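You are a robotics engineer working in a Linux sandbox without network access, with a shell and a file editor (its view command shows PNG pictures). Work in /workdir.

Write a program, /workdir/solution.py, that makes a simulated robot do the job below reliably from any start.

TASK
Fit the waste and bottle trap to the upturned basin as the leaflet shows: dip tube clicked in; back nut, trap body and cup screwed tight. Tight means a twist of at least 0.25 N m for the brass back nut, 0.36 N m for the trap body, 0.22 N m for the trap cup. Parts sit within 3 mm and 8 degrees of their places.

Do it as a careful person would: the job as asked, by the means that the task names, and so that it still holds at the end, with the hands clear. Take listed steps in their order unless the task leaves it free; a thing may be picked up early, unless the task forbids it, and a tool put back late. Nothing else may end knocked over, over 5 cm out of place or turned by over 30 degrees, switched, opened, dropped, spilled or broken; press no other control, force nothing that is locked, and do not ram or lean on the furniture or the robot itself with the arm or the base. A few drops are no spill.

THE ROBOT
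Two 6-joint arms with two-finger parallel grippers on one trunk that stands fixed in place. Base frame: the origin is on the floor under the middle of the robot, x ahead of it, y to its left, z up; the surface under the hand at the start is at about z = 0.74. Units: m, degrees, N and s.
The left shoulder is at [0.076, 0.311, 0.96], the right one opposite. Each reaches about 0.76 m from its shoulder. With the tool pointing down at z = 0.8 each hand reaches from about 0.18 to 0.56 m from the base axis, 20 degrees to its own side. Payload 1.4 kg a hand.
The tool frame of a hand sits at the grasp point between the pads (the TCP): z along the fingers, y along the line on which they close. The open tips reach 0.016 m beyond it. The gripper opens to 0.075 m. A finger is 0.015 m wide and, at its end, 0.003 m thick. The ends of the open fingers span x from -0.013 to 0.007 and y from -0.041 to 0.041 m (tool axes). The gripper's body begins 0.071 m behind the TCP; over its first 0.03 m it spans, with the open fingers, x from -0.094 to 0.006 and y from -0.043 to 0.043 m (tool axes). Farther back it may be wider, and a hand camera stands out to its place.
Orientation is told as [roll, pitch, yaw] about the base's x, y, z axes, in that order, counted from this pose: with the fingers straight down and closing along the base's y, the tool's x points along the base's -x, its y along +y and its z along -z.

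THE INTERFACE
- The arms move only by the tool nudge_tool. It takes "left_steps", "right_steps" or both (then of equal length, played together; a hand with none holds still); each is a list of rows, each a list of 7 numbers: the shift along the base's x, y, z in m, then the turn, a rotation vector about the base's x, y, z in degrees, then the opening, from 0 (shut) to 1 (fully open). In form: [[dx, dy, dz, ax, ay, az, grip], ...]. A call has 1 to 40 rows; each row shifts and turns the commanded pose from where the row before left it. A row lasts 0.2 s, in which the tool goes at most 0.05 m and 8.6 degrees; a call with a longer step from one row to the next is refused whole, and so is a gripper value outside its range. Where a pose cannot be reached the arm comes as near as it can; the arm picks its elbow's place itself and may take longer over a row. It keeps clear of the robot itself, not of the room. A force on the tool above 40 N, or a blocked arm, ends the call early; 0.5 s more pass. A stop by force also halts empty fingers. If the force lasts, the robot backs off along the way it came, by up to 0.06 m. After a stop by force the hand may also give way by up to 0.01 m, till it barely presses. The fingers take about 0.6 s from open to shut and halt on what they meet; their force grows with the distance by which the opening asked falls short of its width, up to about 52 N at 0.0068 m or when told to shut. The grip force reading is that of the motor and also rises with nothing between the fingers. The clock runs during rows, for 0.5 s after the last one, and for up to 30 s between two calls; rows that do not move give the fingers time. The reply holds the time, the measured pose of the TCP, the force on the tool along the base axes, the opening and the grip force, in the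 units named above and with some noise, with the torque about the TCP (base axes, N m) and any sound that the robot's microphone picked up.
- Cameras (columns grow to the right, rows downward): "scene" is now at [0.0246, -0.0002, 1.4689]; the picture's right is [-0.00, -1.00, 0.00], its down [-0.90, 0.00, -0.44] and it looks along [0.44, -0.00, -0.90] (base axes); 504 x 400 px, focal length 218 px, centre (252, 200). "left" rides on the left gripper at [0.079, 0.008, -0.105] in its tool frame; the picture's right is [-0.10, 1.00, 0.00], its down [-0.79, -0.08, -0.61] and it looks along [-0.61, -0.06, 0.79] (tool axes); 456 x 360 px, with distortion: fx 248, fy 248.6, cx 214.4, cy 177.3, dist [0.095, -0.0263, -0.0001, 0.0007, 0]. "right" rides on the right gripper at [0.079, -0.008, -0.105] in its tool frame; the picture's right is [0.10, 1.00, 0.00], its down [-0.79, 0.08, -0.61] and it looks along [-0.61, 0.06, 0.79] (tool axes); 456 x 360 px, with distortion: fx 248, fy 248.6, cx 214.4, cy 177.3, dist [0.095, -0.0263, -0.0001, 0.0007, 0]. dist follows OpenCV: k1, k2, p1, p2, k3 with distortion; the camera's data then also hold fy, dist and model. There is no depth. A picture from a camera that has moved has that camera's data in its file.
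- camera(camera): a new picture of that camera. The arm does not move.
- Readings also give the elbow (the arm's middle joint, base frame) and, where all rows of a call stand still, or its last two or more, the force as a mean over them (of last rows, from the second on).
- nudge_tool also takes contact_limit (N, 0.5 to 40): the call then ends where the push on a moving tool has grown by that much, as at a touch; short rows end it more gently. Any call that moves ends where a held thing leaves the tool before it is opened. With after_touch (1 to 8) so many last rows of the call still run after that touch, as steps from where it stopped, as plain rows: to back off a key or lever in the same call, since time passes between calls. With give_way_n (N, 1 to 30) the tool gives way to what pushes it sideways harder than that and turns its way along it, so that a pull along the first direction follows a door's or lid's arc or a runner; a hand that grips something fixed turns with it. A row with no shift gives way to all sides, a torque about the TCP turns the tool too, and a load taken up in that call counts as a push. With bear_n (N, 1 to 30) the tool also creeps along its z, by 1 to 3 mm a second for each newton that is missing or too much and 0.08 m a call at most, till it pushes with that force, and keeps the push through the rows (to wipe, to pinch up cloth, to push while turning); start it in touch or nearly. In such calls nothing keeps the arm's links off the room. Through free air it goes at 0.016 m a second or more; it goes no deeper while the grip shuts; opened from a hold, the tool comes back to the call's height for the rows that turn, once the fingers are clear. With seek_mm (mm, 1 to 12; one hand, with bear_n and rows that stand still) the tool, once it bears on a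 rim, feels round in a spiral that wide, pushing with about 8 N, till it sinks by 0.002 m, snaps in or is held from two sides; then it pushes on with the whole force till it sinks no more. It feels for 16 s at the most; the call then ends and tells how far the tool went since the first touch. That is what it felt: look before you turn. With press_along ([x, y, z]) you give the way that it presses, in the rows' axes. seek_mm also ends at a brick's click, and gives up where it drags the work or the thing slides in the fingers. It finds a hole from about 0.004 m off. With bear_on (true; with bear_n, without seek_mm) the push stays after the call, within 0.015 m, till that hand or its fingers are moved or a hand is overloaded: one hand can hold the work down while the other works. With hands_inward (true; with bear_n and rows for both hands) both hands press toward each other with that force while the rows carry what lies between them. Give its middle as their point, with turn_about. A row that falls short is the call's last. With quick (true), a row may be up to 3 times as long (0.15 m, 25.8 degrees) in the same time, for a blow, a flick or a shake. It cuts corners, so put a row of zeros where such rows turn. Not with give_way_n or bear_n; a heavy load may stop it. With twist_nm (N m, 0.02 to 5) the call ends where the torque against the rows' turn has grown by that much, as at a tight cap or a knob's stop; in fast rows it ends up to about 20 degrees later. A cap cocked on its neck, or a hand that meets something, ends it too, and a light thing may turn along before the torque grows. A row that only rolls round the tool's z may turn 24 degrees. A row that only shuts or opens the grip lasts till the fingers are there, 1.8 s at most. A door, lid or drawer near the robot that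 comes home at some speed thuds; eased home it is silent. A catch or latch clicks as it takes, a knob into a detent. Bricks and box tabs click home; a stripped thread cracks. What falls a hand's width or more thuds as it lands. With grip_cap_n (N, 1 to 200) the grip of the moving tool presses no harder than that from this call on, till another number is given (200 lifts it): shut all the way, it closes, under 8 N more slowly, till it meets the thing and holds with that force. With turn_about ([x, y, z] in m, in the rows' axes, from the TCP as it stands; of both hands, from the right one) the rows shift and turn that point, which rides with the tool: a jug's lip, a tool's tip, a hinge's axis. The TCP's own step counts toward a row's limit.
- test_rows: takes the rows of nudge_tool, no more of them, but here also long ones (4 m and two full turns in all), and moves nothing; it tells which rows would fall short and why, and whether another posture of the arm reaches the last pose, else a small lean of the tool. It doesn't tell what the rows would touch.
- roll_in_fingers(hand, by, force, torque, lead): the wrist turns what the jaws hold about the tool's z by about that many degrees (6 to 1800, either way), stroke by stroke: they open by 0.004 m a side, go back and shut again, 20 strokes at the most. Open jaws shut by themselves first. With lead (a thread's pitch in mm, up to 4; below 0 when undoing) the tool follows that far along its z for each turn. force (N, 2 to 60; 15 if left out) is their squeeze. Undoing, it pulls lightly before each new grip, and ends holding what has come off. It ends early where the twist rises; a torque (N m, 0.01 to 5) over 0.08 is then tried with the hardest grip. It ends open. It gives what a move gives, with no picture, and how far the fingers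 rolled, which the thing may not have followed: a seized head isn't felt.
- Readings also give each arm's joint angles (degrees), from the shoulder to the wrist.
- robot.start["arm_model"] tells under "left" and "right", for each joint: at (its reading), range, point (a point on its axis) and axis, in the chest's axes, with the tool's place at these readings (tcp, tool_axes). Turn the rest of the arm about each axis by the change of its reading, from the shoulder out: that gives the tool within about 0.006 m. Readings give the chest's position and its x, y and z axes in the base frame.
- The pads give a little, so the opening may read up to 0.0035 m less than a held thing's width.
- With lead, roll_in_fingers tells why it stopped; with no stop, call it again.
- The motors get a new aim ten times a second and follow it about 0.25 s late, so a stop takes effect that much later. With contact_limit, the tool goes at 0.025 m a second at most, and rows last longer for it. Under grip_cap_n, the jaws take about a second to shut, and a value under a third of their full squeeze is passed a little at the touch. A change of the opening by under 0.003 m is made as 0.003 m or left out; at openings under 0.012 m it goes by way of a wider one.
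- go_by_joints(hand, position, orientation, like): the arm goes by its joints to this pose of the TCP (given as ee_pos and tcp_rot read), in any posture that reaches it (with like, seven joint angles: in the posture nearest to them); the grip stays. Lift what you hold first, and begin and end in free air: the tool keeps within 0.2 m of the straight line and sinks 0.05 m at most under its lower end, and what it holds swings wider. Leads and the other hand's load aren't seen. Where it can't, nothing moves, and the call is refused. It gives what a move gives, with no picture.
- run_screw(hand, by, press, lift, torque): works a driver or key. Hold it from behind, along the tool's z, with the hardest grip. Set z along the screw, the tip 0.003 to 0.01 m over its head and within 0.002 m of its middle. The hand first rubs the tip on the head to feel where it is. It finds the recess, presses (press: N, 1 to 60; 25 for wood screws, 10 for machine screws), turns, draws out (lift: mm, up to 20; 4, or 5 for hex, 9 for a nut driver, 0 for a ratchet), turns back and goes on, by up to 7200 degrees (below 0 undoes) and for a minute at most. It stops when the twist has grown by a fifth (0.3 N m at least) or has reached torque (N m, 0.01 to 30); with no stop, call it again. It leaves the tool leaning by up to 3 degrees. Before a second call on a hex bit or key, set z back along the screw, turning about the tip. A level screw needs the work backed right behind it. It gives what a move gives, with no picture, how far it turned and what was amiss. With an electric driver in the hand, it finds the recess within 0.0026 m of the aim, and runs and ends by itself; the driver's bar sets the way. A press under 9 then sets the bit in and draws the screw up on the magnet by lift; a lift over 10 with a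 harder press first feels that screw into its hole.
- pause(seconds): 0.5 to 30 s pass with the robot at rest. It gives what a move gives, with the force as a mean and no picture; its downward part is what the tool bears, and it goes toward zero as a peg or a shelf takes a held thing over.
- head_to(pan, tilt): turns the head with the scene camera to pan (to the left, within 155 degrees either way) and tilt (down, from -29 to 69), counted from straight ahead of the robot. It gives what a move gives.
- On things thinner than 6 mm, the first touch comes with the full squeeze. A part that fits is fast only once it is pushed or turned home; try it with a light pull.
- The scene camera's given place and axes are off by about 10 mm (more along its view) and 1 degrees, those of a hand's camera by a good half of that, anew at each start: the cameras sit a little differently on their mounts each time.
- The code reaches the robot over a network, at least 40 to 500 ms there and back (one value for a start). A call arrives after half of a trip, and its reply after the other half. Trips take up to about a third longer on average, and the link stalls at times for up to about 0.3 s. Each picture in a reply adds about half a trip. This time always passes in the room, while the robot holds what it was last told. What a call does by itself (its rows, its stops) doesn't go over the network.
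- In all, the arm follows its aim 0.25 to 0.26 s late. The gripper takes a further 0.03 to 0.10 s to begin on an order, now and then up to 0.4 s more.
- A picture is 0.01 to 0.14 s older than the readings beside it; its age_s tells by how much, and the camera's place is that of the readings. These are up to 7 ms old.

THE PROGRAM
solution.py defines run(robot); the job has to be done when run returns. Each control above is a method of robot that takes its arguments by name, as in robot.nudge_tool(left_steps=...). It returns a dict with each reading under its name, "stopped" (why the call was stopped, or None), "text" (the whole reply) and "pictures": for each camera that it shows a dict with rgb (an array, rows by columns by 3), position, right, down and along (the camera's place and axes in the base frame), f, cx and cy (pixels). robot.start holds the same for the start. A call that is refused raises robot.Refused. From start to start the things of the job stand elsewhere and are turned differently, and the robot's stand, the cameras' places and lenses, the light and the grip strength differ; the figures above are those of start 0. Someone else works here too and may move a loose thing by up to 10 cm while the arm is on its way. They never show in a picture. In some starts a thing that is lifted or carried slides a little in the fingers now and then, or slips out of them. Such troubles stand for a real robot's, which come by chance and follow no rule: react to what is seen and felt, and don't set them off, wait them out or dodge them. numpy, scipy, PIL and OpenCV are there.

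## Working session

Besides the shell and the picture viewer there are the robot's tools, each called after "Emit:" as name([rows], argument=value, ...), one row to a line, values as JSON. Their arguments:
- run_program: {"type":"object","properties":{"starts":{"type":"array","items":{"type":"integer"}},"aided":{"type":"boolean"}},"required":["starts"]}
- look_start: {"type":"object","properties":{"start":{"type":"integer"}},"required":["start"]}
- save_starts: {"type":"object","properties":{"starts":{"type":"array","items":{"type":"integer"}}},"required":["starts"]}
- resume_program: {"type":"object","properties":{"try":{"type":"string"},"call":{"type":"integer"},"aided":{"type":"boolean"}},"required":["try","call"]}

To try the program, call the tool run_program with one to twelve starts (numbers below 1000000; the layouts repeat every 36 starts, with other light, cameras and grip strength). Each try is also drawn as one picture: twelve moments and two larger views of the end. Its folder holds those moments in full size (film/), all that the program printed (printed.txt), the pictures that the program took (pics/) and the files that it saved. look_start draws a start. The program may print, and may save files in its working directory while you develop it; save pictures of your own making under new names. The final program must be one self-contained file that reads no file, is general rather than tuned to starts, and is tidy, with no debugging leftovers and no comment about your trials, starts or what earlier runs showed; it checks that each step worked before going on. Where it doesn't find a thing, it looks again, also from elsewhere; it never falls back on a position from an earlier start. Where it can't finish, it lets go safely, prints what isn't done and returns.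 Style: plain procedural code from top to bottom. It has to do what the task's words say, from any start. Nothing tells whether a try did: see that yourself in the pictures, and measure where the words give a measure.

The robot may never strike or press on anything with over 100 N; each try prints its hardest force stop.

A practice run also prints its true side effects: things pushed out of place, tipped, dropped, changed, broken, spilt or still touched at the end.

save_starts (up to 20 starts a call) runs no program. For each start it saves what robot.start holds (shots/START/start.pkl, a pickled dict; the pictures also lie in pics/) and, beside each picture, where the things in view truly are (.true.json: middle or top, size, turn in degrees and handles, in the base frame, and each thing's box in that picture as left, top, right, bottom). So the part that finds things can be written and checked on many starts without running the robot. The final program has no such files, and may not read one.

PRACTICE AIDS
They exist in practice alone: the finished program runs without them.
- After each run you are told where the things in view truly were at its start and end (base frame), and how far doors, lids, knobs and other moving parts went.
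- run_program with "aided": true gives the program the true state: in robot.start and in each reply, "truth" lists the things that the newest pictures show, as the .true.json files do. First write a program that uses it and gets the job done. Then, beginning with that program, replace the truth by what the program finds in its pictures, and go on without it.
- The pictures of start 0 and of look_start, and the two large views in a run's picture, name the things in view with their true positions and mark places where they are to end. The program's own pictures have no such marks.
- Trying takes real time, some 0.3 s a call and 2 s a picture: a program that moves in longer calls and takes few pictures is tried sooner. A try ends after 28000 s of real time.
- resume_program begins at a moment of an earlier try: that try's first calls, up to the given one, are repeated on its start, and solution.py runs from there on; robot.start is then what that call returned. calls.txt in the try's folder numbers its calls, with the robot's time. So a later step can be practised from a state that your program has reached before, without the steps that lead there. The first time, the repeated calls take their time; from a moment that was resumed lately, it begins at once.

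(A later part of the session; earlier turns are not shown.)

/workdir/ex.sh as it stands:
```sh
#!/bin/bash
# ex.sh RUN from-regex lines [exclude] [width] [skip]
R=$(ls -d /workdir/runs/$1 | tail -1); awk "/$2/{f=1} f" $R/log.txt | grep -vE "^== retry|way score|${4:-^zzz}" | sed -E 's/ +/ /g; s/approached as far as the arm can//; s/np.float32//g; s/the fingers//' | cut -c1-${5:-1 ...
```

```bash
cd /workdir; ./ex.sh 093_start144 '== nut' 45 '^zzz' 150; cat src/devtools.py
```

```text
== nut call 174 t443 13:58 cpu 26
 plan nut right cost 13/10 tilt -15 hd -13 -> [460.0 -320.0] up
 seen 48 nut 0.63 0.90 raw z 755.2 lean 3.2 [204.6 -6.4 745.0] {off -3 -1 5 y-32/20}
 plan nut right cost 12/9 tilt -15 hd -73 -> [460.0 -320.0] up
 seen 49 nut 0.58 0.85 raw z 755.1 lean 0.9 [207.5 -7.4 743.4] {off -1 -2 4 y-32/5}
 plan nut right cost 11/9 tilt -15 hd -87 -> [460.0 -320.0] up
 seen 50 nut 0.48 0.94 raw z 742.7 lean 1.8 [209.0 -6.7 740.2] {off 1 -2 1 y-32/20}
 plan nut right cost 11/9 tilt -15 hd -12 -> [460.0 -320.0] up
 seen 51 nut 0.62 0.88 raw z 754.9 lean 2.9 [203.4 -6.4 744.8] {off -5 -1 5 y-32/20}
 plan nut right cost 11/9 tilt -15 hd -73 -> [460.0 -320.0] up
 seen 52 nut 0.52 0.87 raw z 744.7 lean 1.0 [209.5 -8.0 740.5] {off 1 -3 1 y-32/21}
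 seen 53 nut 0.62 0.86 raw z 743.7 lean 2.5 [205.3 -6.1 741.1] {off -3 -1 2 y-32/25}
 reanchor [-0.2 1.3 0.7 -2. 0.9 0.8]
 OFF [-0.9 2.0 4.6] [-0. 0.6 -0.2 -0.6 0.2 0.2]
 TROUBLE the hand does not get down to the nut
 plan nut right cost 20/18 tilt -15 hd -68 -> [460.0 -320.0] up
 seen 54 nut 0.45 0.90 raw z 745.6 lean 1.1 [208.2 -5.0 740.4] {off 0 -0 1 y-32/25}
 seen 55 nut 0.69 0.85 raw z 742.9 lean 2.2 [206.2 -4.9 741.1] {off -2 0 2 y-32/26}
 reanchor [-0.2 1.3 0.9 -1.9 0.9 1. ]
 OFF [-0.3 3.4 3.8] [-0.1 1. 0.4 -1.3 0.6 0.6]
 TROUBLE the hand does not get down to the nut
 plan nut right cost 26/24 tilt -15 hd -67 -> [460.0 -320.0] up
 seen 56 nut 0.61 0.79 raw z 742.1 lean 2.7 [206.0 -3.6 740.5] {off -2 1 1 y-32/27}
 seen 57 nut 0.59 0.83 raw z 742.5 lean 2.3 [206.7 -4.0 740.8] {off -1 1 1 y-32/26}
 reanchor [ 0. 1.3 0.6 -1.8 1.1 1. ]
 OFF [-1.5 1.5 4.5] [ 0. 0.5 0.3 -0.7 0.2 0.2]
 TROUBLE the hand does not get down to the nut
 plan nut right cost 32/30 tilt -15 hd -68 -> [460.0 -320.0] up
 seen 58 nut 0.49 0.89 raw z 741.0 lean 0.4 [210.7 -3.1 740.1] {off 3 2 1 y-32/26}
 seen 59 nut 0.68 0.87 raw z 741.4 lean 1.7 [207.5 -2.8 740.4] {off -1 2 1 y-32/27}
 reanchor [-0.2 1.3 0.6 -1.9 0.7 0.8]
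 OFF [-2.0 3.3 3.7] [-0.1 1.2 0.6 -1.4 1. 0.9]
 TROUBLE the hand does not get down to the nut
 plan nut right cost 32/30 tilt -30 hd -7 -> [260.0 -100.0] up
 seen 60 nut 0.52 0.92 raw z 741.3 lean 3.8 [206.7 -2.0 740.1] {off -1 3 1 y-32/26}
 seen 61 nut 0.51 0.89 raw z 740.0 lean 4.6 [205.3 0.1 740.0] {off -3 5 0 y-32/27}
 reanchor [-0.3 3.4 1.7 -8.2 -2.7 -3.9]
 anchor refused
 anchor refused
 OFF [-3.1 -8.2 19.7] [-0.1 1.4 0.4 -1.4 -0.9 -1.4]
 anchor refused
 TROUBLE the hand does not get down to the nut
 plan nut right cost 38/36 tilt -15 hd -67 -> [460.0 -320.0] up
 seen 62 nut 0.51 0.83 raw z 740.8 lean 2.2 [208.0 -1.7 740.1] {off 0 3 1 y-32/27}
 seen 63 nut 0.64 0.86 raw z 740.8 lean 1.0 [208.3 -1.8 740.3] {off 0 3 1 y-32/27}
import pickle,os,time
np.set_printoptions(precision=4,suppress=True,linewidth=170)
DEV=dict(n=0,calls=0,quiet=False,truth=[])
SH={'upturned steel basin':'basin','brass back nut':'nut','grey overflow collar':'collar','trap body':'body','grey dip tube':'tube','trap cup':'cup','white plastic washer':'white','small red washer':'red','blue sealing ring':'blue','thick rubber washer':'rubber','washer board':'board'}
def say(*a):
    if DEV['quiet']=='print': print(*a)
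    elif not DEV['quiet']:
        with open('log.txt','a') as f: print(*a,file=f)
def mm(v): return '['+' '.join('%.1f'%x for x in np.ravel(v)*1e3)+']'
STD=('stops so far','t:','left_','right_','chest','head pan','left joints','right joints')
def note(r):
    if DEV.get('dump'):
        with open('replies.pkl','ab') as f: pickle.dump(({h:(S['sent'][h],joints(h),r[h+'_contact_force'],r[h+'_wrist_torque']) for h in SIDE},r['stopped']),f)
    DEV['calls']+=1; x=' | '.join(l for l in r['text'].split('\n') if l and not l.startswith(STD))
    if x not in('','done','ok'): say('   !! c%d'%DEV['calls'],x.replace('; the commanded pose is now the measured one','').replace('the torque grew by the amount asked','twist')[:200])
def keep_picture(view,reply):
    DEV['n']+=1; DEV['calls']+=1; view['n']=DEV['n']; h=view.get('hand','scene')
    if 'truth' in reply: DEV['truth']=reply['truth']
    pickle.dump(dict(pic=reply['pictures'][h],truth=reply.get('truth'),tag='',hand=h,q=view.get('q'),width=width(h) if h in SIDE else 0,state={k:S.get(k) for k in('mount','errors','things','held','board','axis','fitted')}),open('v%03d.pkl'%DEV['n'],'wb'))
def show_fit(view,name,fit):
    if DEV['quiet']: return
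    with open('fits.pkl','ab') as f: pickle.dump((view['n'],name,fit['c'],fit['A'],fit['match'],*fit['dbg']),f)
def tr(name,near=None):
    c=[t for t in DEV['truth'] if SH.get(t['name'])==name]
    if near is not None: c.sort(key=lambda t:np.linalg.norm(np.array(t['centre'])-near))
    return c[0] if c else None
def true_rel(name,z):
    b=tr('basin')
    if b is None: return ''
    t=tr(name,np.r_[b['centre'][:2],z])
    return '' if t is None else '{%s t%d y%d}'%(' '.join('%.0f'%x for x in (np.array(t['centre'])-np.array(b['centre'])*[1,1,0])*1e3),t['tilt'],t['yaw'])
def checkpoint(tag):
    say('== %s call %d t%.0f'%(tag,DEV['calls'],S['reply']['t']),time.strftime('%H:%M'),'cpu %.0f'%time.process_time()); pickle.dump(({k:v for k,v in S.items() if k!='robot'},dict(DEV)),open('state_%d.pkl'%DEV['calls'],'wb'))
def restore(robot,run,call):
    import glob
    s,d=pickle.load(open(sorted(glob.glob('/workdir/runs/%s/state_%d.pkl'%(run,call)))[-1],'rb')); S.update(s,robot=robot); S.setdefault('failed',[]); S.setdefault('match',{}); S.setdefault('mirages',[]); S.setdefault('trail',{k:[S['lost at']] if S.get('lost at') is not None else [] for k in SEAT}); S.setdefault('adrift',set(SIDE)); S.setdefault('sent',{h:forward(h,q) for h,q in S.get('aim',{}).items()}); DEV.update(d,n=0)
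def load_view(run,n):
    import glob
    d=pickle.load(open(sorted(glob.glob('/workdir/runs/%s/v%03d.pkl'%(run,n)))[-1],'rb')); S.update({k:v for k,v in d['state'].items() if v is not None}); DEV['truth']=d['truth'] or []
    v=dict(make_view(d['pic']),n=n,rgb=d['pic']['rgb'])
    return v if d['hand']=='scene' else mask_hand(placed(dict(v,hand=d['hand'],q=d['q'])),d['width'])
def true_off(key):
    name=kind(key)
    if key not in S['things']: return ''
    c,A=S['things'][key]; m=middle_of(name,c,A)+A[:,0]*dict(collar=0.0115,body=0.0145).get(name,0); t=tr(name,m)
    return '' if t is None else '{off %s y%d/%d}'%(' '.join('%.0f'%x for x in (m-t['centre'])*1e3),t['yaw'],yaw_of(A[:,2 if is_lying(name,A) else 0]))
def spy(hand,tag,name=None):
    if not DEV['truth'] or not DEV.get('spy'): return
    look(hand); name=name or kind(S['held'][hand][0]); z=held_pose(hand)[0][2] if hand in S['held'] else 0.87
    say('    spy',DEV['n'],tag,true_rel(name,z),'foot %.1f'%(z*1e3))
def peek(hand,tag):
    if not DEV['truth'] or hand not in S['held']: return
    look(hand); name=kind(S['held'][hand][0]); z=held_pose(hand)[0][2]
    say('    peek',DEV['n'],tag,true_rel(name,z),'foot %.1f w %.1f f %s'%(z*1e3,width(hand)*1e3,S['reply'][hand+'_grip_force']))
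def dump(name,x):
    if not DEV['quiet']:
        with open(name+'.pkl','ab') as f: pickle.dump(x,f)
def undump(run,name):
    import glob
    out=[]
    for fn in sorted(glob.glob('/workdir/runs/%s/%s.pkl'%(run,name))):
        with open(fn,'rb') as f:
            while True:
                try: out.append(pickle.load(f))
                except EOFError: break
    return out
def where(e):
    import traceback
    return repr(e)+' '+' '.join(f'{f.name}:{f.lineno}' for f in traceback.extract_tb(e.__traceback__)[1:])
def dev_stop(): raise InterruptedError('too many troubles')
```

```bash
cd /workdir; cat src/s1_arm.py
```

```text
"""Fits the waste and the bottle trap to the upturned basin, in the leaflet's order."""
import cv2
import numpy as np
from scipy.optimize import least_squares
from scipy.spatial.transform import Rotation

UP = np.array([0.0, 0.0, 1.0])
TABLE = 0.74
OPEN = 0.075
SIDE = {'left': 1.0, 'right': -1.0}
S = {}  # what is known of the robot and the table


# ---------------------------------------------------------------- geometry

def unit(v):
    return v / np.linalg.norm(v, axis=-1, keepdims=True).clip(1e-12)


def turn(v):
    v = np.asarray(v, float)
    return Rotation.from_rotvec(v.reshape(-1, 3)).as_matrix().reshape(v.shape + (3,))


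def turn_of(R):
    return Rotation.from_matrix(R).as_rotvec()


def yawed(degrees):
    a = np.radians(np.asarray(degrees, float))
    c, s, zero = np.cos(a), np.sin(a), np.zeros_like(a)
    return np.stack([c, -s, zero, s, c, zero, zero, zero, zero + 1], -1).reshape(a.shape + (3, 3))


def yaw_of(v):
    return np.degrees(np.arctan2(v[..., 1], v[..., 0]))


def lean_of(v):
    """Degrees between a direction and the vertical."""
    return np.degrees(np.arccos(abs(v[..., 2]).clip(0, 1)))


def angle_between(u, v):
    return np.degrees(np.arccos(np.clip(u @ v, -1, 1)))


def wrap(degrees):
    return (degrees + 180) % 360 - 180


def apply(R, v):
    return (R @ np.asarray(v)[..., None])[..., 0]


def apart(a, b):
    """Distance as seen from above."""
    return np.linalg.norm((a - b)[..., :2], axis=-1)


def at_height(p, z):
    return p * [1, 1, 0] + np.asarray(z)[..., None] * UP


def combine(*values):
    """Every combination of the given values, as one flat array for each."""
    return [grid.ravel() for grid in np.meshgrid(*[np.asarray(v, float) for v in values])]


# ---------------------------------------------------------------- arm model

DOWN_POSE = np.diag([-1.0, 1.0, -1.0])
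SHOULDER = {hand: np.array([0.06, 0.3 * side, 0.96]) for hand, side in SIDE.items()}
UPPER, FORE, FORE_BEND, WRIST = 0.264, np.hypot(0.245, 0.06), np.arctan2(0.06, 0.245), 0.074
ROLL_TO_TCP = np.array([0.044, 0.0, 0.1663])
Q_LOW = np.radians([-148, -88, 24, -88, 2, -118])
Q_HIGH = np.radians([173, 118, 175, 88, 178, 118])
# usual size of an arm's errors: joint zeros, tool offset, sag, and the pixels by which glare narrows the waste's bore
ERROR_SCALE = np.r_[np.radians([0.7, 2.5, 2.5, 3, 1.5, 2]), [0.001] * 3, np.radians([1.5, 1, 1]), 0.25]


def tilted(heading, tilt):
    """Tool axes with the closing line level and the fingers leaning toward the heading."""
    return yawed(heading) @ turn(np.radians(np.asarray(tilt, float))[..., None] * [0, -1, 0]) @ DOWN_POSE


def heading_of(R):
    return wrap(yaw_of(R[..., 1]) - 90)


def bearing(hand, p):
    return yaw_of(p - SHOULDER[hand])


def arm_points(hand, q):
    """Elbow, wrist and the centre of the hand's joints. Joints: swing, shoulder, elbow, pitch, lean, roll."""
    swing, shoulder, elbow, wrist = np.moveaxis(q, -1, 0)[:4]
    fore, pitch = shoulder + elbow - np.pi / 2 - FORE_BEND, shoulder + elbow + wrist - np.pi
    out = 0.02 + np.cumsum([UPPER * np.sin(shoulder), FORE * np.cos(fore), -WRIST * np.sin(pitch)], 0)
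    z = np.cumsum([UPPER * np.cos(shoulder), -FORE * np.sin(fore), -WRIST * np.cos(pitch)], 0)
    return SHOULDER[hand] + np.stack([out * np.cos(swing), out * np.sin(swing), z], -1)


def forward(hand, q):
    angles = np.stack([q[..., 0], q[..., 1:4].sum(-1) - np.pi, np.pi / 2 - q[..., 4]], -1)
    R = Rotation.from_euler('ZYX', angles.reshape(-1, 3)).as_matrix().reshape(angles.shape + (3,))
    R = R @ yawed(-np.degrees(q[..., 5])) @ DOWN_POSE
    return arm_points(hand, q)[2] + R @ ROLL_TO_TCP, R


def inverse(hand, p, R):
    centre = p - R @ ROLL_TO_TCP - SHOULDER[hand]
    swing = yaw_of(centre)
    M = yawed(-swing) @ R @ DOWN_POSE
    pitch = np.arctan2(M[..., 0, 2], M[..., 2, 2])
    pitch = np.where(pitch > 2, pitch - 2 * np.pi, pitch)
    out = np.hypot(centre[..., 0], centre[..., 1]) - 0.02 + WRIST * np.sin(pitch)
    z = centre[..., 2] + WRIST * np.cos(pitch)
    bend = np.arccos(np.clip((out ** 2 + z ** 2 - UPPER ** 2 - FORE ** 2) / (2 * UPPER * FORE), -1, 1))
    shoulder = np.arctan2(out, z) - np.arctan2(FORE * np.sin(bend), UPPER + FORE * np.cos(bend))
    elbow = bend + FORE_BEND
    lean = np.pi / 2 + np.arcsin(np.clip(M[..., 1, 2], -1, 1))
    roll = -np.arctan2(M[..., 1, 0], M[..., 1, 1])
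    return np.stack([np.radians(swing), shoulder, elbow, pitch + np.pi - shoulder - elbow, lean, roll], -1)


def margin(q):
    return np.degrees(np.minimum(q - Q_LOW, Q_HIGH - q).min(-1))


def joint_error(q, errors):
    """What the joints truly differ from their readings: zero offsets and sag under the arm's weight."""
    d = np.zeros_like(q) + errors[:6]
    d[..., 1] += errors[9] * np.sin(q[..., 1])
    d[..., 2] += errors[10] * np.sin(q[..., 1] + q[..., 2] - FORE_BEND)
    d[..., 3] += errors[11] * np.sin(q[..., 1:4].sum(-1)) * np.sin(q[..., 4])
    return d


def true_pose(hand, q, errors=None):
    errors = S['errors'][hand] if errors is None else errors
    p, R = forward(hand, q + joint_error(q, errors))
    return p + R @ errors[6:9], R


def solve(hand, p, R):
    """Joint readings at which the tool truly has this pose."""
    errors = S['errors'][hand]
    q = inverse(hand, p - R @ errors[6:9], R)
    return q - joint_error(q - joint_error(q, errors), errors)


def read_pose(hand, reply=None):
    reply = reply or S['reply']
    R = Rotation.from_euler('xyz', reply[hand + '_tcp_rot'], degrees=True).as_matrix() @ DOWN_POSE
    return np.array(reply[hand + '_ee_pos'], float), R


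def joints(hand):
    return inverse(hand, *read_pose(hand))


def pose(hand):
    return true_pose(hand, joints(hand))


def width(hand):
    return S['reply'][hand + '_grip_width']


def twist(hand):
    """Torque that resists a clockwise turn about the vertical through the tool."""
    return S['reply'][hand + '_wrist_torque'][2]


# ---------------------------------------------------------------- moving

SAG = np.radians([0, -0.21, -0.17, 0, 0, 0])
FRICTION = np.radians([0.42, -0.08, 0.99, 0.86, 0.81, 0.69])
FRICTION_PER_METRE = np.radians([0, 3.66, 0, 0, 0, 0])
STIFFNESS = np.array([80, 80, 80, 10, 10, 10])  # N m per radian
LEAST_MOVE = np.radians([1.0, -1.2, 1.5, -1.5, 1.5, 1.5])


def anchor(hand):
    """Stops, limits and long moves leave the commanded pose only roughly known: set it to the measured one."""
    reply = S['reply']
    try:
        DEV['calls'] += 1  # dev
        S['reply'] = S['robot'].go_by_joints(hand=hand, position=reply[hand + '_ee_pos'], orientation=reply[hand + '_tcp_rot'],
                                             like=reply[hand + '_joint angles'])
    except S['robot'].Refused:
        say('   anchor refused')  # dev
        return
    S['sent'][hand] = read_pose(hand, reply)
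    say('   anchor', mm(read_pose(hand)[0] - S['sent'][hand][0]), S['reply']['stopped']) if S['reply']['stopped'] or np.linalg.norm(read_pose(hand)[0] - S['sent'][hand][0]) > 0.003 else None  # dev
    S['adrift'].discard(hand)


def send(hand, aims, rest=3, **options):
    """Play joint aims as rows of the tool, in whole tenths of a mm. False if the arm was stopped or fell short."""
    if hand in S['adrift'] and len(aims):
        anchor(hand)
    rows = []
    for aim in aims:
        (p0, R0), (p, R) = S['sent'][hand], forward(hand, aim)
        shift, rotation = p - p0, np.degrees(turn_of(R @ R0.T))
        n = int(max(np.linalg.norm(shift) / 0.049, np.linalg.norm(rotation) / 8.5)) + 1
        shift, rotation = np.round(shift / n, 4), np.round(rotation / n, 2)
        rows += [[*shift.tolist(), *rotation.tolist(), S['grip'][hand]]] * n
        S['sent'][hand] = p0 + n * shift, turn(np.radians(n * rotation)) @ R0
    rows += [[0, 0, 0, 0, 0, 0, S['grip'][hand]]] * rest
    S['heard'] = ''
    for first in range(0, len(rows), 40):
        reply = S['reply'] = S['robot'].nudge_tool(**{hand + '_steps': rows[first:first + 40]}, **options)
        note(reply)  # dev
        S['heard'] += reply['text']
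        if reply['stopped'] or 'as far as the arm can' in reply['text']:
            S['sent'][hand], S['lead'][hand] = read_pose(hand), np.zeros(6)
            S['adrift'].add(hand)
            if hand in S['held'] and 'left the tool' in reply['text']:
                check_held(hand)
            return False
    return True


def follow(hand, qs, bias=0.0, **options):
    """Go through joint postures, leading each joint by as much as friction makes it trail."""
    last, lead, aims = joints(hand), S['lead'][hand], []
    for q, extra in zip(qs, bias + 0 * qs):
        step = np.where(abs(q - last) > np.radians(0.04), q - last, 0)
        friction = FRICTION + FRICTION_PER_METRE * apart(arm_points(hand, q)[2], SHOULDER[hand])
        lead = np.where(step != 0, SAG + np.sign(step) * friction, lead)
        last = last + step
        aims.append(q + lead + extra)
    S['lead'][hand] = lead
    return send(hand, aims, **options)


def go(hand, p, R, step=0.01, **options):
    """Go in a straight line."""
    p0, R0 = pose(hand)
    v = turn_of(R @ R0.T)
    n = int(max(np.linalg.norm(p - p0) / step, np.degrees(np.linalg.norm(v)) / 6)) + 1
    u = np.arange(1, n + 1)[:, None] / n
    qs = solve(hand, p0 + u * (p - p0), turn(u * v) @ R0)
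    return follow(hand, qs.clip(Q_LOW + 0.03, Q_HIGH - 0.03), **options)


def lift(hand, height):
    p, R = pose(hand)
    return go(hand, p + UP * height, R)


def helix(p, R, axis, degrees, rises):
    """A pose turned about a vertical axis and raised."""
    Y = yawed(degrees)
    return axis + apply(Y, p - axis) + np.asarray(rises)[..., None] * UP, Y @ R


def stroke(hand, p, R, axis, straight=0.0, bias=0.0, size=1.0):
    """Rise and come down to a pose with a slight turn about a vertical axis, the last stretch straight.

    Every joint then ends a move of its own, so none sticks. Gives by how much the joints missed the pose.
    """
    rises = np.linspace(straight + 0.03 * size, 0, int(straight / 0.005) + 11)
    share = (rises - straight).clip(0) / (0.03 * size)
    for twirl in (15, 7, -7, 0):
        qs = solve(hand, *helix(p, R, axis, share * twirl * size, rises))
        if margin(qs).min() > 2:
            break
    span = qs[0] - solve(hand, p + UP * straight, R)
    way = np.sign(np.where(abs(span) > np.radians(0.3) * size, span, LEAST_MOVE))
    qs += share[:, None] * (way * np.maximum(abs(span), abs(LEAST_MOVE) * max(size, 0.5)) - span)
    p0, R0 = pose(hand)
    up = qs[rises > min(p0[2] - p[2] + 0.004, rises[0] - 0.001)][::3][::-1]
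    if apart(p0, p) > 0.012 and p0[2] < p[2] + rises[0]:
        up = solve(hand, at_height(p0, p[2] + rises[0]), R0)[None]
    follow(hand, np.vstack([up, qs[:1], qs]).clip(Q_LOW + 0.03, Q_HIGH - 0.03), bias)
    dump('strokes', (hand, qs[-1], qs[-1] - joints(hand), bias + 0 * span, span, straight, twirl, p - pose(hand)[0]))  # dev
    return qs[-1] - joints(hand)


def come_to(hand, p, R, axis, straight, bias, tolerance, size=1.0):
    """Stroke down to a pose till the hand is there, ready to go on along that axis. bias: how a like stroke missed.

    Gives how far off the hand has ended.
    """
    needs, blocked, anchored = [bias], 0, False
    for tries in range(8):
        bias = np.mean(needs, 0).clip(-0.025, 0.025)
        needs.append(bias + stroke(hand, p, R, axis, straight, bias, size))
        off = (pose(hand)[0] + pose(hand)[1] @ (R.T @ (axis - p)) - axis) * [1, 1, 0.6]
        say('    off', mm(off)) if np.linalg.norm(off) > tolerance and DEV.get('offs') else None  # dev
        blocked = blocked + 1 if off[2] > 0.004 else 0
        if np.linalg.norm(off) < tolerance + 0.00015 * tries or S['reply']['stopped'] or blocked == 3:
            break
        if abs(needs[-1]).max() > 0.03 and not anchored:  # more than friction accounts for
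            say('    reanchor', np.degrees(needs[-1]).round(1))  # dev
            S['adrift'].add(hand)
            needs, blocked, anchored = [np.zeros(6)], min(blocked, 1), True
    say('    OFF', mm(off), np.degrees(bias).round(1)) if np.linalg.norm(off) > tolerance + 0.00015 * tries else None  # dev
    S['line'] = dict(p=p, R=R, axis=axis, bias=np.mean(needs, 0).clip(-0.025, 0.025))
    return np.linalg.norm(off)


def spiral(hand, degrees, depth, force=0.0, **options):
    """Go on clockwise about the axis and down it, leading the joints for a push straight down."""
    line, n = S['line'], int(max(abs(degrees) / 3.2, abs(depth) / 0.003, force / 3)) + 1
    u = np.arange(1, n + 1) / n
    p, R = helix(line['p'], line['R'], line['axis'], -degrees * u, -depth * u)
    qs = solve(hand, p, R).clip(Q_LOW + 0.02, Q_HIGH - 0.02)
    rise = (forward(hand, qs[:, None] + 1e-5 * np.eye(6))[0] - forward(hand, qs)[0][:, None])[..., 2] / 1e-5
    push = line.get('force', 0) + u * (force - line.get('force', 0))
    done = follow(hand, qs, line['bias'] - push[:, None] * rise / STIFFNESS, **options)
    line.update(zip('pR', (p[-1], R[-1]) if done else pose(hand)), force=force * done)
    S['touched'] += 1
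    return done


def held_up_by(hand):
    """How far the hand is above where it was told to be."""
    return pose(hand)[0][2] - S['line']['p'][2]


def set_grip(hand, opening, force=200, rows=4):
    S['grip'][hand] = float(np.clip(opening / OPEN, 0, 1))
    send(hand, [], rest=rows, grip_cap_n=force)
    return width(hand)


def squeeze(hand, opening, force):
    """Close on something soft, and wait till the fingers have come to rest."""
    before = set_grip(hand, opening, force, 6)
    for _ in range(4):
        if before - set_grip(hand, opening, force, 2) < 0.0004:
            break
        before = width(hand)
    return width(hand)
```

```bash
cd /workdir; cat src/s5_grasp.py; cat src/s3_room.py
```

```text
# ---------------------------------------------------------------- choosing a grasp

ACROSS = dict(rubber=0.059, white=0.059, red=0.04, blue=0.06, collar=0.058, nut=0.053, body=0.052, tube=0.032, cup=0.06)
SQUEEZED = dict(rubber=0.046, red=0.024, blue=0.0361)  # soft rings are held by pressing them oval
PAST_RAILS = 0.029  # fingers that reach down beside the rails shut no farther
FORCE = dict.fromkeys(ACROSS, 15) | dict(nut=20, body=30, tube=30, cup=30)
# heights over a part's foot: of the pinch, and of the fingertips with the best choice first
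PINCH = dict(rubber=0.003, white=0.0015, red=0.0015, blue=0.002, collar=0.012, nut=0.0075, body=0.066, tube=0.066, cup=0.028)
TIPS = dict(rubber=(-0.005, -0.002, 0.001), white=(-0.005, -0.002, 0.0005), red=(-0.005, -0.002, 0.0005), blue=(-0.005, -0.0025),
            collar=(0.005,), nut=(0.003,), body=(0.0607,), tube=(0.058,), cup=(0.018, 0.025))
# heights of a part's foot: on its seat, and level with the top of what is fitted before it
SEAT = {'first rubber': 0.81, 'collar': 0.816, 'second rubber': 0.836, 'white': 0.8418, 'nut': 0.8445, 'red': 0.8693,
        'body': 0.8595, 'tube': 0.876, 'blue': 0.9178, 'cup': 0.921}
TOP = dict.fromkeys(SEAT, WASTE_TOP) | dict(tube=0.93, blue=0.956, cup=0.956)
STEP = dict.fromkeys(list(SEAT)[:4], 0.856) | dict(tube=0.8875, blue=0.93)  # where the fit gets close
HEADING = 20  # degrees from the arm's bearing at which parts are set on the waste
BLADE_EDGE = np.array([(x, 0, z) for z in np.arange(16, -17, -2)
                       for x in (7, np.interp(z, [-16, -8, 0, 8, 16], [-29, -24, -19, -12, -6]))]) / 1000


def pinch_pose(name, foot, heading, tilt, tips):
    """Tool poses round an upright part, with the fingertips that far above its foot."""
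    R, t = tilted(heading, tilt), np.radians(tilt) + 0 * np.asarray(heading)
    x = 0.0055 * np.sin(t)
    z = (0.0165 * np.cos(t) + 0.0068 * abs(np.sin(t)) - PINCH[name] + tips - x * np.sin(t)) / np.cos(t)
    return foot + UP * PINCH[name] - apply(R, np.stack([x, 0 * x, z], -1)), R


def upright_grasps(name, c, A):
    """Tool poses, the width they close on, their style, their cost, and the part's pose as it goes with them."""
    headings = np.arange(30, 360, 60) if name == 'nut' else np.arange(0, 360, 10)
    heading, tilt, choice, short = combine(headings, [*range(-40, 51, 5), 53, 56, 59, 62], range(len(TIPS[name])), (0, 0.006, 0.01))
    p, R = pinch_pose(name, -short[:, None] * yawed(heading)[..., 0], heading, tilt, np.take(TIPS[name], choice.astype(int)))
    turned = A @ yawed(heading * (not SYMMETRY[name]))
    return (c + p @ A.T, A @ R, np.full(len(p), ACROSS[name]), tilt + 1000 * choice, 4 * choice + 1500 * short,
            np.tile(c, (len(p), 1)), turned)


def overturned_grasps(name, c, A):
    """Like upright_grasps, for a part that is upside down. They close along its x, so that it can be laid on its side."""
    c, A = overturned(name, c, A)
    heading, tilt = combine(dict(nut=range(30, 360, 60), body=(90, 270)).get(name, range(0, 360, 10)), [*range(-40, 51, 5), 53])
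    p, R = pinch_pose(name, np.zeros(3), heading, tilt, TIPS[name][0])
    turned = A @ yawed((heading - np.copysign(90, tilt)) * (name != 'body')) * [1, -1, -1]
    return (c + p @ A.T, A @ R, np.full(len(p), ACROSS[name] + 0.006 * (name == 'nut')), tilt + 1000 * heading * (name == 'body'),
            0 * tilt, np.tile(c + A[:, 2] * HEIGHT[name], (len(p), 1)), turned)


def end_grasps(c, A, end, inward, across, length):
    """Like upright_grasps, for one end of a part on its side: the fingers lean toward the part and roll round it."""
    lean, roll, flip = combine([0, 15, 30, 40, 50, 58], range(-48, 49, 12), (0, 1))
    inward = unit(at_height(inward, 0))
    R = tilted(yaw_of(inward) + 180 * flip, lean * (1 - 2 * flip))
    edge = BLADE_EDGE @ np.swapaxes(R, 1, 2)
    rise = -0.008 - edge[..., 2].min(1)
    reach = np.where(edge[..., 2] + rise[:, None] < 0.014, edge @ inward, -1).max(1)
    rolled = turn(np.radians(roll)[:, None] * inward)
    p = end + apply(rolled, rise[:, None] * UP + (length - reach)[:, None] * inward)
    return (p, rolled @ R, np.full(len(p), across), lean + 100 * flip + 1e6 * (end @ [1, 2, 0]), (roll / 15) ** 2 + abs(lean - 40) / 20 + flip / 10,
            np.tile(c, (len(p), 1)), np.tile(A, (len(p), 1, 1)))


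def part_ends(name, c, A):
    """The ends by which a part on its side can be taken; the first one lets it be stood up."""
    axis, top = A[:, 2], c + A[:, 2] * HEIGHT[name]
    if name == 'body':
        return [(c, A, top, -axis, 0.052, 0.0105), (c, A, c, axis, 0.054, 0.017),
                (c, A, c + A @ [0.058, 0, 0.039] + UP * 0.002, -A[:, 0], 0.035, 0.02)]
    other_way = [(top, A * [-1, 1, -1], c, axis, ACROSS[name], 0.028)] if name == 'tube' else []
    return [(c, A, top, -axis, ACROSS[name], 0.028), *other_way]


def lying_grasps(name, c, A):
    return [np.concatenate(v) for v in zip(*[end_grasps(*end) for end in part_ends(name, c, A)])]


def opening_for(across):
    return min(OPEN, across + 0.017)


def posture_cost(hand, p, R, rises=(0, 0.045)):
    """Grows near the joints' limits, and as the arm is stretched: it then has little reach left, and feels forces badly."""
    free = np.min([ease(hand, p + UP * rise, R) for rise in rises], 0)
    elbow = np.degrees(np.min([solve(hand, p + UP * rise, R)[..., 2] for rise in rises], 0))
    return np.where(free > 1, 0.5 * (10 - free).clip(0) + ((55 - elbow).clip(0) / 6) ** 2, np.inf)


def room_cost(hand, key, p, R, across):
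    """What it costs in lack of room to have the open and the shut fingers at these poses."""
    qs, cost = solve(hand, p, R), np.zeros(len(p))
    for size in np.unique(across):
        these = across == size
        near, ground = room(hand, qs[these], hand_points(opening_for(size)))
        shut = hand_points(max(SQUEEZED.get(kind(key), size - 0.002), PAST_RAILS + 0.002))
        ground = np.minimum(ground, gap_to_ground(in_room(shut[shut[:, 3] == 0], p[these], R[these])).min(1))
        arm = np.min(np.add(room(hand, qs[these], shut[shut[:, 3] > 0], [key]), [[0], [0.012]]), 0)
        cost[these] = (2000 * (0.005 - near).clip(0) + 8000 * (-0.004 - near).clip(0) + 3000 * (0.002 - ground).clip(0)
                       + 500 * (0.024 - arm).clip(0) + 1000 * (np.minimum(arm - 0.004, ground) < -0.008))
    return cost


def grasps(hand, key):
    """The best grasp of each style by which a hand can take a part where it is."""
    name, (c, A) = kind(key), S['things'][key]
    options = (lying_grasps if is_lying(name, A) else overturned_grasps if is_overturned(name, A) else upright_grasps)(name, c, A)
    cost = options[4] + posture_cost(hand, *options[:2])
    p, R, across, style, _, c, A, cost = [v[np.isfinite(cost)] for v in (*options, cost)]
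    if not len(p):
        return []
    cost += room_cost(hand, key, p, R, across) + 0.01 * abs(wrap(heading_of(R) - bearing(hand, p)))
    eye = p + R @ S['mount'][hand][0] + UP * 0.045
    cost += 8 * (gap_to_plate(eye[:, None] + (c - eye)[:, None] * np.linspace(0, 0.6, 13)[:, None]).min(1) < 0.008)
    if key in ON_BOARD and on_rails(S['things'][key][0]):  # fingers that close across the rails reach down beside them
        cost += 8 * abs(R[:, :, 1] @ S['board'][1][:, 0])
    for failed in S['failed']:
        cost += 6 * (np.einsum('nij,ij->n', R, failed) > 2.9)
    best = [np.flatnonzero(style == s)[cost[style == s].argmin()] for s in np.unique(style)]
    return [dict(hand=hand, cost=cost[i], across=across[i], part=(c[i], A[i]), hold=((c[i] - p[i]) @ R[i], R[i].T @ A[i]))
            for i in best]


def tool_at(hold, c, A):
    """The tool pose at which a part that is held like this has the pose (c, A)."""
    R = A @ hold[1].T
    return c - R @ hold[0], R


def tool_over(hold, foot, heading):
    """The tool pose with this heading at which the held part stands upright at foot."""
    up = hold[1][:, 2]
    R = tilted(heading, np.degrees(np.arctan2(-up[0], -up[2])))
    R = turn(np.cross(R @ up, UP)) @ R
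    return foot - R @ hold[0], R


def fitting_cost(hand, key, hold):
    """How awkward it is to set a part on the waste when it is held like this."""
    axis = S['things']['waste'][0]
    p, R = tool_over(hold, at_height(axis, SEAT[key]), bearing(hand, axis) + HEADING + np.array([10, 0, -20]))
    tilt = np.degrees(np.arctan2(-hold[1][0, 2], -hold[1][2, 2]))
    awkward = ((tilt - 15) / 10) ** 2 + 3 * max(0, tilt - 50) * (key in THREAD_START)
    return awkward + 2 * posture_cost(hand, p, R, (0, TOP[key] + 0.04 - SEAT[key])).max()


def best_tilts(key):
    """For each hand, the cost and the tilt of the grasp that would suit the waste best."""
    name, best = kind(key), {}
    for hand in SIDE:
        holds = [(tilt, *pinch_pose(name, np.zeros(3), 0, tilt, TIPS[name][0])) for tilt in range(0, 56, 5)]
        best[hand] = min((fitting_cost(hand, key, (-p @ R, R.T)), tilt) for tilt, p, R in holds)
    return best


def free_spots(key):
    """Places where a part can be put down, and how much each lacks in room."""
    X = GRID[::5, ::5].reshape(-1, 3)
    c, A = S['board']
    gap = np.min([gap_to_things(X + UP * 0.005, [key]), on_grid(S['edge'], X) + 0.015,
                  np.linalg.norm((abs((X - c) @ A)[:, :2] - BOARD).clip(0), axis=1)], 0)
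    wanted = 0.095 if kind(key) in ('body', 'collar', 'tube') else 0.075
    return X[gap > wanted - 0.035], 250 * (wanted - gap[gap > wanted - 0.035]).clip(0)


def spread(spots, cost, count):
    """The cheapest spots that are not too near each other, with their costs."""
    cost, chosen = cost.copy(), []
    while np.isfinite(cost).any() and len(chosen) < count:
        chosen.append((spots[cost.argmin()], cost.min()))
        cost[apart(spots, chosen[-1][0]) < 0.05] = np.inf
    return chosen


def destinations(key):
    """Poses on the table from which a part would be easy to go on with, and their costs."""
    name, (c, A), (spots, cost) = kind(key), S['things'][key], free_spots(key)
    cost, Y = cost + 4 * apart(spots, c), yawed(np.arange(0, 360, 15))
    onward = np.min([awkward + posture_cost(hand, *pinch_pose(name, spots, bearing(hand, spots), tilt, TIPS[name][-1]))
                     + 20 * abs(apart(spots, SHOULDER[hand]) - 0.33 - 0.003 * tilt)
                     for hand, (awkward, tilt) in best_tilts(key).items()], 0)
    drop = UP * max(0, 0.001 - TIPS[name][0])
    poses = [(spot + drop, A1, total) for spot, total in spread(spots, cost + onward.clip(0, 60), 40) for A1 in Y]
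    if name == 'nut':  # let go steeply on its edge, it falls on its flange
        poses += [(spot + UP * 0.054, A1 @ turn([np.radians(66), 0, 0]), total + 25)
                  for spot, total in spread(spots, cost + onward.clip(0, 60) / 2, 20) for A1 in Y]
    if is_overturned(name, A):
        for hand, shoulder in SHOULDER.items():  # from here it can be tipped toward the robot
            poses += [(*overturned(name, spot, A1), total + 50 + abs(wrap(yaw_of(A1[:, 1]) - bearing(hand, spot))) / 3)
                      for spot, total in spread(spots, cost + 100 * abs(apart(spots, shoulder) - 0.48), 6) for A1 in Y]
    if name in DROOP:
        c0, A0 = lying_at(name, np.zeros(3), 0)
        p0, R0, _, _, usual, _, _ = end_grasps(*part_ends(name, c0, A0)[0])
        p0, R0 = p0[usual.argmin()], R0[usual.argmin()]
        reach = np.min([abs(apart(spots, shoulder) - 0.45) for shoulder in SHOULDER.values()], 0)
        for spot, total in spread(spots, cost + 40 * reach, 20):
            spot = at_height(spot, 0)
            onward = np.min([posture_cost(hand, spot + Y @ p0, Y @ R0) + abs(wrap(heading_of(Y @ R0) - bearing(hand, spot))) / 10
                             for hand in SIDE], 0)
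            poses += zip(spot + Y @ c0, Y @ A0, total + onward + 25)
    return [np.array(v) for v in zip(*poses)]


def plan_shift(key, options):
    """The best of these grasps for moving a part to a better place, with that place: (cost, grasp, c, A)."""
    poses, moves = destinations(key), []
    for grasp in sorted(options, key=lambda g: g['cost'])[:80] if poses else ():
        hand, (c, A, cost) = grasp['hand'], poses
        if moves and grasp['cost'] + cost.min() > min(move[0] for move in moves):
            break
        p, R = tool_at(grasp['hold'], c, A)
        cost = cost + posture_cost(hand, p, R) + 100 * (R[:, 2, 2] + 0.5).clip(0) + 0.01 * abs(wrap(heading_of(R) - bearing(hand, p)))
        best = np.argsort(cost)[:40]
        best = best[np.isfinite(cost[best])]
        if len(best):
            parked = S['things'].pop(key)
            total = grasp['cost'] + cost[best] + room_cost(hand, key, p[best], R[best], np.full(len(best), grasp['across']))
            S['things'][key] = parked
            moves.append((total.min(), grasp, c[best[total.argmin()]], A[best[total.argmin()]]))
    return min(moves, key=lambda move: move[0], default=(np.inf, None, None, None))


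def plan_move(key, shunned):
    """How to take a part, and where to put it down first if it can't go straight to the waste. shunned: extra cost by hand."""
    options = [dict(grasp, cost=grasp['cost'] + shunned[hand]) for hand in SIDE for grasp in grasps(hand, key)]
    fallen = is_lying(kind(key), S['things'][key][1]) or is_overturned(kind(key), S['things'][key][1])
    direct = [(g['cost'] + fitting_cost(g['hand'], key, g['hold']), g) for g in options if not fallen]
    cost, grasp = min(direct, key=lambda d: d[0], default=(np.inf, None))
    place = None
    if cost > 15 and not (kind(key) in ('rubber', 'blue') and apart(S['things'][key][0], on_axis(0)) < 0.02):
        shifted = plan_shift(key, options)
        if shifted[0] + 15 < cost:
            cost, grasp, *place = shifted
    if cost > 150:
        return None, None
    R = tool_at(grasp['hold'], *grasp['part'])[1]  # dev
    say(' plan', key, grasp['hand'], 'cost %.0f/%.0f tilt %.0f hd %.0f' % (cost, grasp['cost'], lean_of(R[:, 2]) * np.sign(-R[2, 0]), wrap(heading_of(R) - bearing(grasp['hand'], grasp['part'][0]))), *(['->', mm(place[0][:2]), 'lying' if is_lying(kind(key), place[1]) else 'up'] if place else []))  # dev
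    return grasp, place
# ---------------------------------------------------------------- room for the arm

CELL = 0.004
GRID = np.stack(np.meshgrid(np.arange(0.1, 0.86, CELL), np.arange(-0.86, 0.86, CELL), [TABLE], indexing='ij'), -1)[:, :, 0]
BLADE = [(16, -6, 7, 3), (12, -8, 7, 3), (8, -12, 7, 3.5), (0, -19, 7, 4.5), (-8, -24, 7, 5.5), (-16, -29, 7, 6.5),
         (-30, -38, 8, 11), (-44, -50, 9, 15), (-58, -62, 10, 18)]  # a finger in mm: z, from x, to x, thickness
BALLS = ([(x, y, z, 14) for x in (-80, -56, -32, -8) for y in (-32, -11, 11, 32) for z in (-85, -100)]
         + [(-93, y, z, 4) for y in (-42, 0, 42) for z in (-73, -100)]
         + [(-44, 0, -125, 42), (-44, 0, -166, 42), (40, 0, -118, 18), (76, 8, -120, 22), (76, -8, -120, 22)])
HULL = np.array([(0, 0, 0, 20), (71, 0, -120, 24), (-44, 0, -60, 68), (-44, 0, -166, 54), (-44, 30, -90, 34),
                 (-44, -30, -90, 34)]) / 1000
FOLDED = np.radians([0, -10, 100, 80, 90, 0])
BOARD = np.array([0.125, 0.092])  # half its length and width
ROW, RAIL = 0.046, 0.011  # a row of washers from the board's middle, a rail from its row's middle


def finger_points(opening):
    """Points on the fingers: x, y, z, radius."""
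    return np.array([(x, side * (opening * 500 + y), z, 0) for z, x0, x1, thickness in BLADE
                     for x in np.linspace(x0, x1, 4) for y in (0, thickness) for side in (1, -1)]) / 1000


def hand_points(opening):
    """The fingers' points, and balls that fill the gripper and its camera."""
    return np.vstack([finger_points(opening), np.array(BALLS) / 1000])


def part_points(name, c, A):
    """Small balls on a part's outside."""
    a = np.arange(8) * np.pi / 4
    rims = [s['origin'] + np.c_[r * np.cos(a), r * np.sin(a), 0 * a + z] @ s['axes'].T for s in SHAPE[name]
            for r in [s['P'][:, 0].max()] for z in np.linspace(s['P'][:, 1].min(), s['P'][:, 1].max(), 3)]
    X = c + np.concatenate(rims) @ A.T
    return np.c_[X, np.full(len(X), 0.002)]


def load_points(hand):
    """The hand as it is now, with what it holds."""
    points = hand_points(width(hand))
    if hand in S['held']:
        key, c, A = S['held'][hand]
        points = np.vstack([points, part_points(kind(key), c, A)])
    return points


def in_room(points, p, R):
    return p[..., None, :] + points[:, :3] @ np.swapaxes(R, -1, -2)


def on_grid(values, X):
    i, j = [((X[..., k] - GRID[0, 0, k]) / CELL + 0.5).astype(int).clip(0, GRID.shape[k] - 1) for k in (0, 1)]
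    return values[i, j]


def gap_to_ground(X):
    """Distance from the table, the washer board and its rails."""
    c, A = S['board']
    along, across, height = np.moveaxis(abs((X - c) @ A), -1, 0)
    board = np.maximum(np.maximum(along - BOARD[0], across - BOARD[1]), height - 0.006)
    rails = np.maximum(np.maximum(along - BOARD[0], abs(abs(across - ROW) - RAIL) - 0.0028), height - 0.014)
    return np.minimum(X[..., 2] - TABLE, np.minimum(board, rails))


def gap_to_plate(X):
    """Distance from the plate that carries the arms."""
    return np.linalg.norm(np.stack([X[..., 0] - 0.166, abs(X[..., 1]) - 0.432, abs(X[..., 2] - 0.84) - 0.0185], -1).clip(0), axis=-1)


def gap_to_things(X, skip=()):
    """Distance from the known parts, from everything else that stands on the table, and from the plate."""
    gap = np.min([gap_to_plate(X), *[np.hypot(on_grid(away, X), (X[..., 2] - top).clip(0)) for away, top in S['clutter']]], 0)
    for key, (c, A) in S['things'].items():
        near = apart(X, c) < (0.24 if key == 'basin' else 0.18)
        if key not in skip and near.any():
            gap[near] = np.minimum(gap[near], distance(SHAPE[kind(key)], c, A, X[near]))
    return gap


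def room(hand, qs, points, skip=()):
    """Clearance of the given points of the hand, and of the forearm, in each posture."""
    X = in_room(points, *true_pose(hand, qs))
    elbow, wrist, _ = arm_points(hand, qs + joint_error(qs, S['errors'][hand]))
    forearm = np.stack([elbow + (wrist - elbow) * u for u in (0.4, 0.6, 0.8, 1)], -2)
    X, radii = np.concatenate([X, forearm], -2), np.r_[points[:, 3], [0.04] * 4]
    return (gap_to_things(X, skip) - radii).min(-1), (gap_to_ground(X) - radii).min(-1)


def gap_to_trunk(hand, q):
    """How far the robot, going by its readings, finds the hand from the plate and from its own arm's foot."""
    X = in_room(HULL, *forward(hand, q))
    gap = np.minimum(gap_to_plate(X), apart(X, SHOULDER[hand]) - 0.065) - HULL[:, 3]
    return np.where(-SIDE[hand] * q[..., 0] < np.radians(75), gap.min(-1), 0)


def ease(hand, p, R):
    """Degrees of joint travel, or millimetres from the trunk, in hand at a pose; below one where it cannot be taken."""
    q = solve(hand, p, R)
    return np.minimum(margin(q), 1000 * gap_to_trunk(hand, q) - 8)


def way_to(hand, q1):
    """Postures that lead to q1, with the arm raised or drawn in as far as it takes to clear everything."""
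    q0, points, best = joints(hand), load_points(hand), (-np.inf, None)
    for drawn in (0, 0.4, 0.8):
        for raised in np.radians([0, 6, 12, 20, 30, 42, 56]):
            over = [q + drawn * (FOLDED - q) * [0, 1, 1, 1, 0, 0] for q in (q0, q1)]
            corners = [q0, *[np.r_[q[0], max(q[1] - raised, min(q[1], -0.6)), q[2:]] for q in over], q1]
            legs = [np.linspace(a, b, int(np.degrees(abs(b - a).max()) / 2) + 2) for a, b in zip(corners, corners[1:])]
            qs = np.vstack(legs)
            gaps = np.minimum(*room(hand, qs, points))
            gone = np.degrees(np.r_[0, np.cumsum(abs(np.diff(qs, axis=0)).max(1))])
            need = np.minimum(0.03, np.minimum(gaps[0] + gone * 0.001, gaps[-1] + (gone[-1] - gone) * 0.001) - 0.002)
            short = (gaps - need).clip(None, 0)
            score = short.min() + 0.1 * short.sum() - 0.002 * (gap_to_trunk(hand, qs) < 0.009).sum() - raised * 1e-4 - drawn * 2e-4
            if score > best[0]:
                best = score, np.vstack([np.vstack([leg[3::3], leg[-1:]]) for leg in legs])
            if score > -0.001:
                return best[1]
    say('   way score %.3f' % best[0]) if best[0] < -0.005 else None  # dev
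    return best[1]


def travel(hand, q):
    """Swing an arm to a posture, once the other one is out of the way."""
    for other in S['out'] - {hand}:
        park(other)
    S['out'].add(hand)
    for _ in range(2):
        if follow(hand, way_to(hand, q)) or not S['reply']['stopped']:
            S['adrift'].add(hand)
            return
    raise RuntimeError(f'the {hand} arm is held up')


def move_to(hand, p, R):
    travel(hand, solve(hand, p, R))


def park(hand):
    follow(hand, way_to(hand, FOLDED + np.radians([65 * SIDE[hand], 0, 0, 0, 0, 0])))
    S['out'].discard(hand)


def look_at(hand, target, reach, side=0, slant=0):
    """A picture of a place from about that far, that many degrees round it and that far off the vertical."""
    gaze = unit(np.array([-0.25, 0.45, 0.93] if hand in S['held'] else [-0.37, 0, 0.93]))
    turns, tilts, reaches = combine(np.arange(-90, 91, 15), np.arange(-30, 56, 5), [reach, reach + 0.04])
    R = tilted(bearing(hand, target) + turns, tilts)
    eye = target - reaches[:, None] * (R @ gaze)
    p = eye - R @ S['mount'][hand][0]
    free, gaps = ease(hand, p, R), np.minimum(*room(hand, solve(hand, p, R), load_points(hand)))
    sight = target + (eye - target)[:, None] * np.linspace(0.2, 0.8, 7)[:, None]
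    hidden = distance(SHAPE['basin'], *S['things']['basin'], sight).min(1) < 0.02
    cost = (abs(lean_of(R @ gaze) - slant) + 0.3 * abs(turns - side) + 200 * (reaches - reach) + 30 * hidden
            + 3 * (8 - free).clip(0) + 2000 * (0.035 - gaps).clip(0))
    cost[(free < 2) | (gaps < 0.01)] = np.inf
    if np.isinf(cost.min()):
        return None
    move_to(hand, p[cost.argmin()], R[cost.argmin()])
    return look(hand)
```

```bash
cd /workdir; python3 dev/show.py 093_start144 3 1 0 48 53 55 59 61 63; ls runs/093_start144 | head -30; grep -n "" runs/093_start144/calls.txt | sed -n '215,235p' | cut -c1-220
```

```text
calls.txt
film
film.png
fits.pkl
log.txt
pics
printed.txt
solution.py
state_109.pkl
state_145.pkl
state_174.pkl
state_199.pkl
state_216.pkl
state_229.pkl
state_246.pkl
state_260.pkl
state_274.pkl
state_287.pkl
state_303.pkl
state_43.pkl
state_79.pkl
strokes.pkl
v001.pkl
v002.pkl
v003.pkl
v004.pkl
v005.pkl
v006.pkl
v007.pkl
v008.pkl
215:215 564.0 s nudge_tool
216:216 566.6 s nudge_tool
217:217 568.1 s nudge_tool
218:218 569.6 s nudge_tool
219:219 571.9 s nudge_tool
220:220 572.1 s camera
221:221 573.9 s go_by_joints
222:222 578.0 s nudge_tool
223:223 578.2 s camera
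224:224 583.6 s nudge_tool
225:225 588.1 s nudge_tool
226:226 589.1 s go_by_joints
227:227 593.6 s nudge_tool
228:228 598.2 s nudge_tool
229:229 600.7 s nudge_tool
230:230 602.2 s nudge_tool
231:231 603.8 s nudge_tool
232:232 606.0 s nudge_tool
233:233 606.2 s camera
234:234 607.9 s go_by_joints
235:235 612.1 s nudge_tool
```

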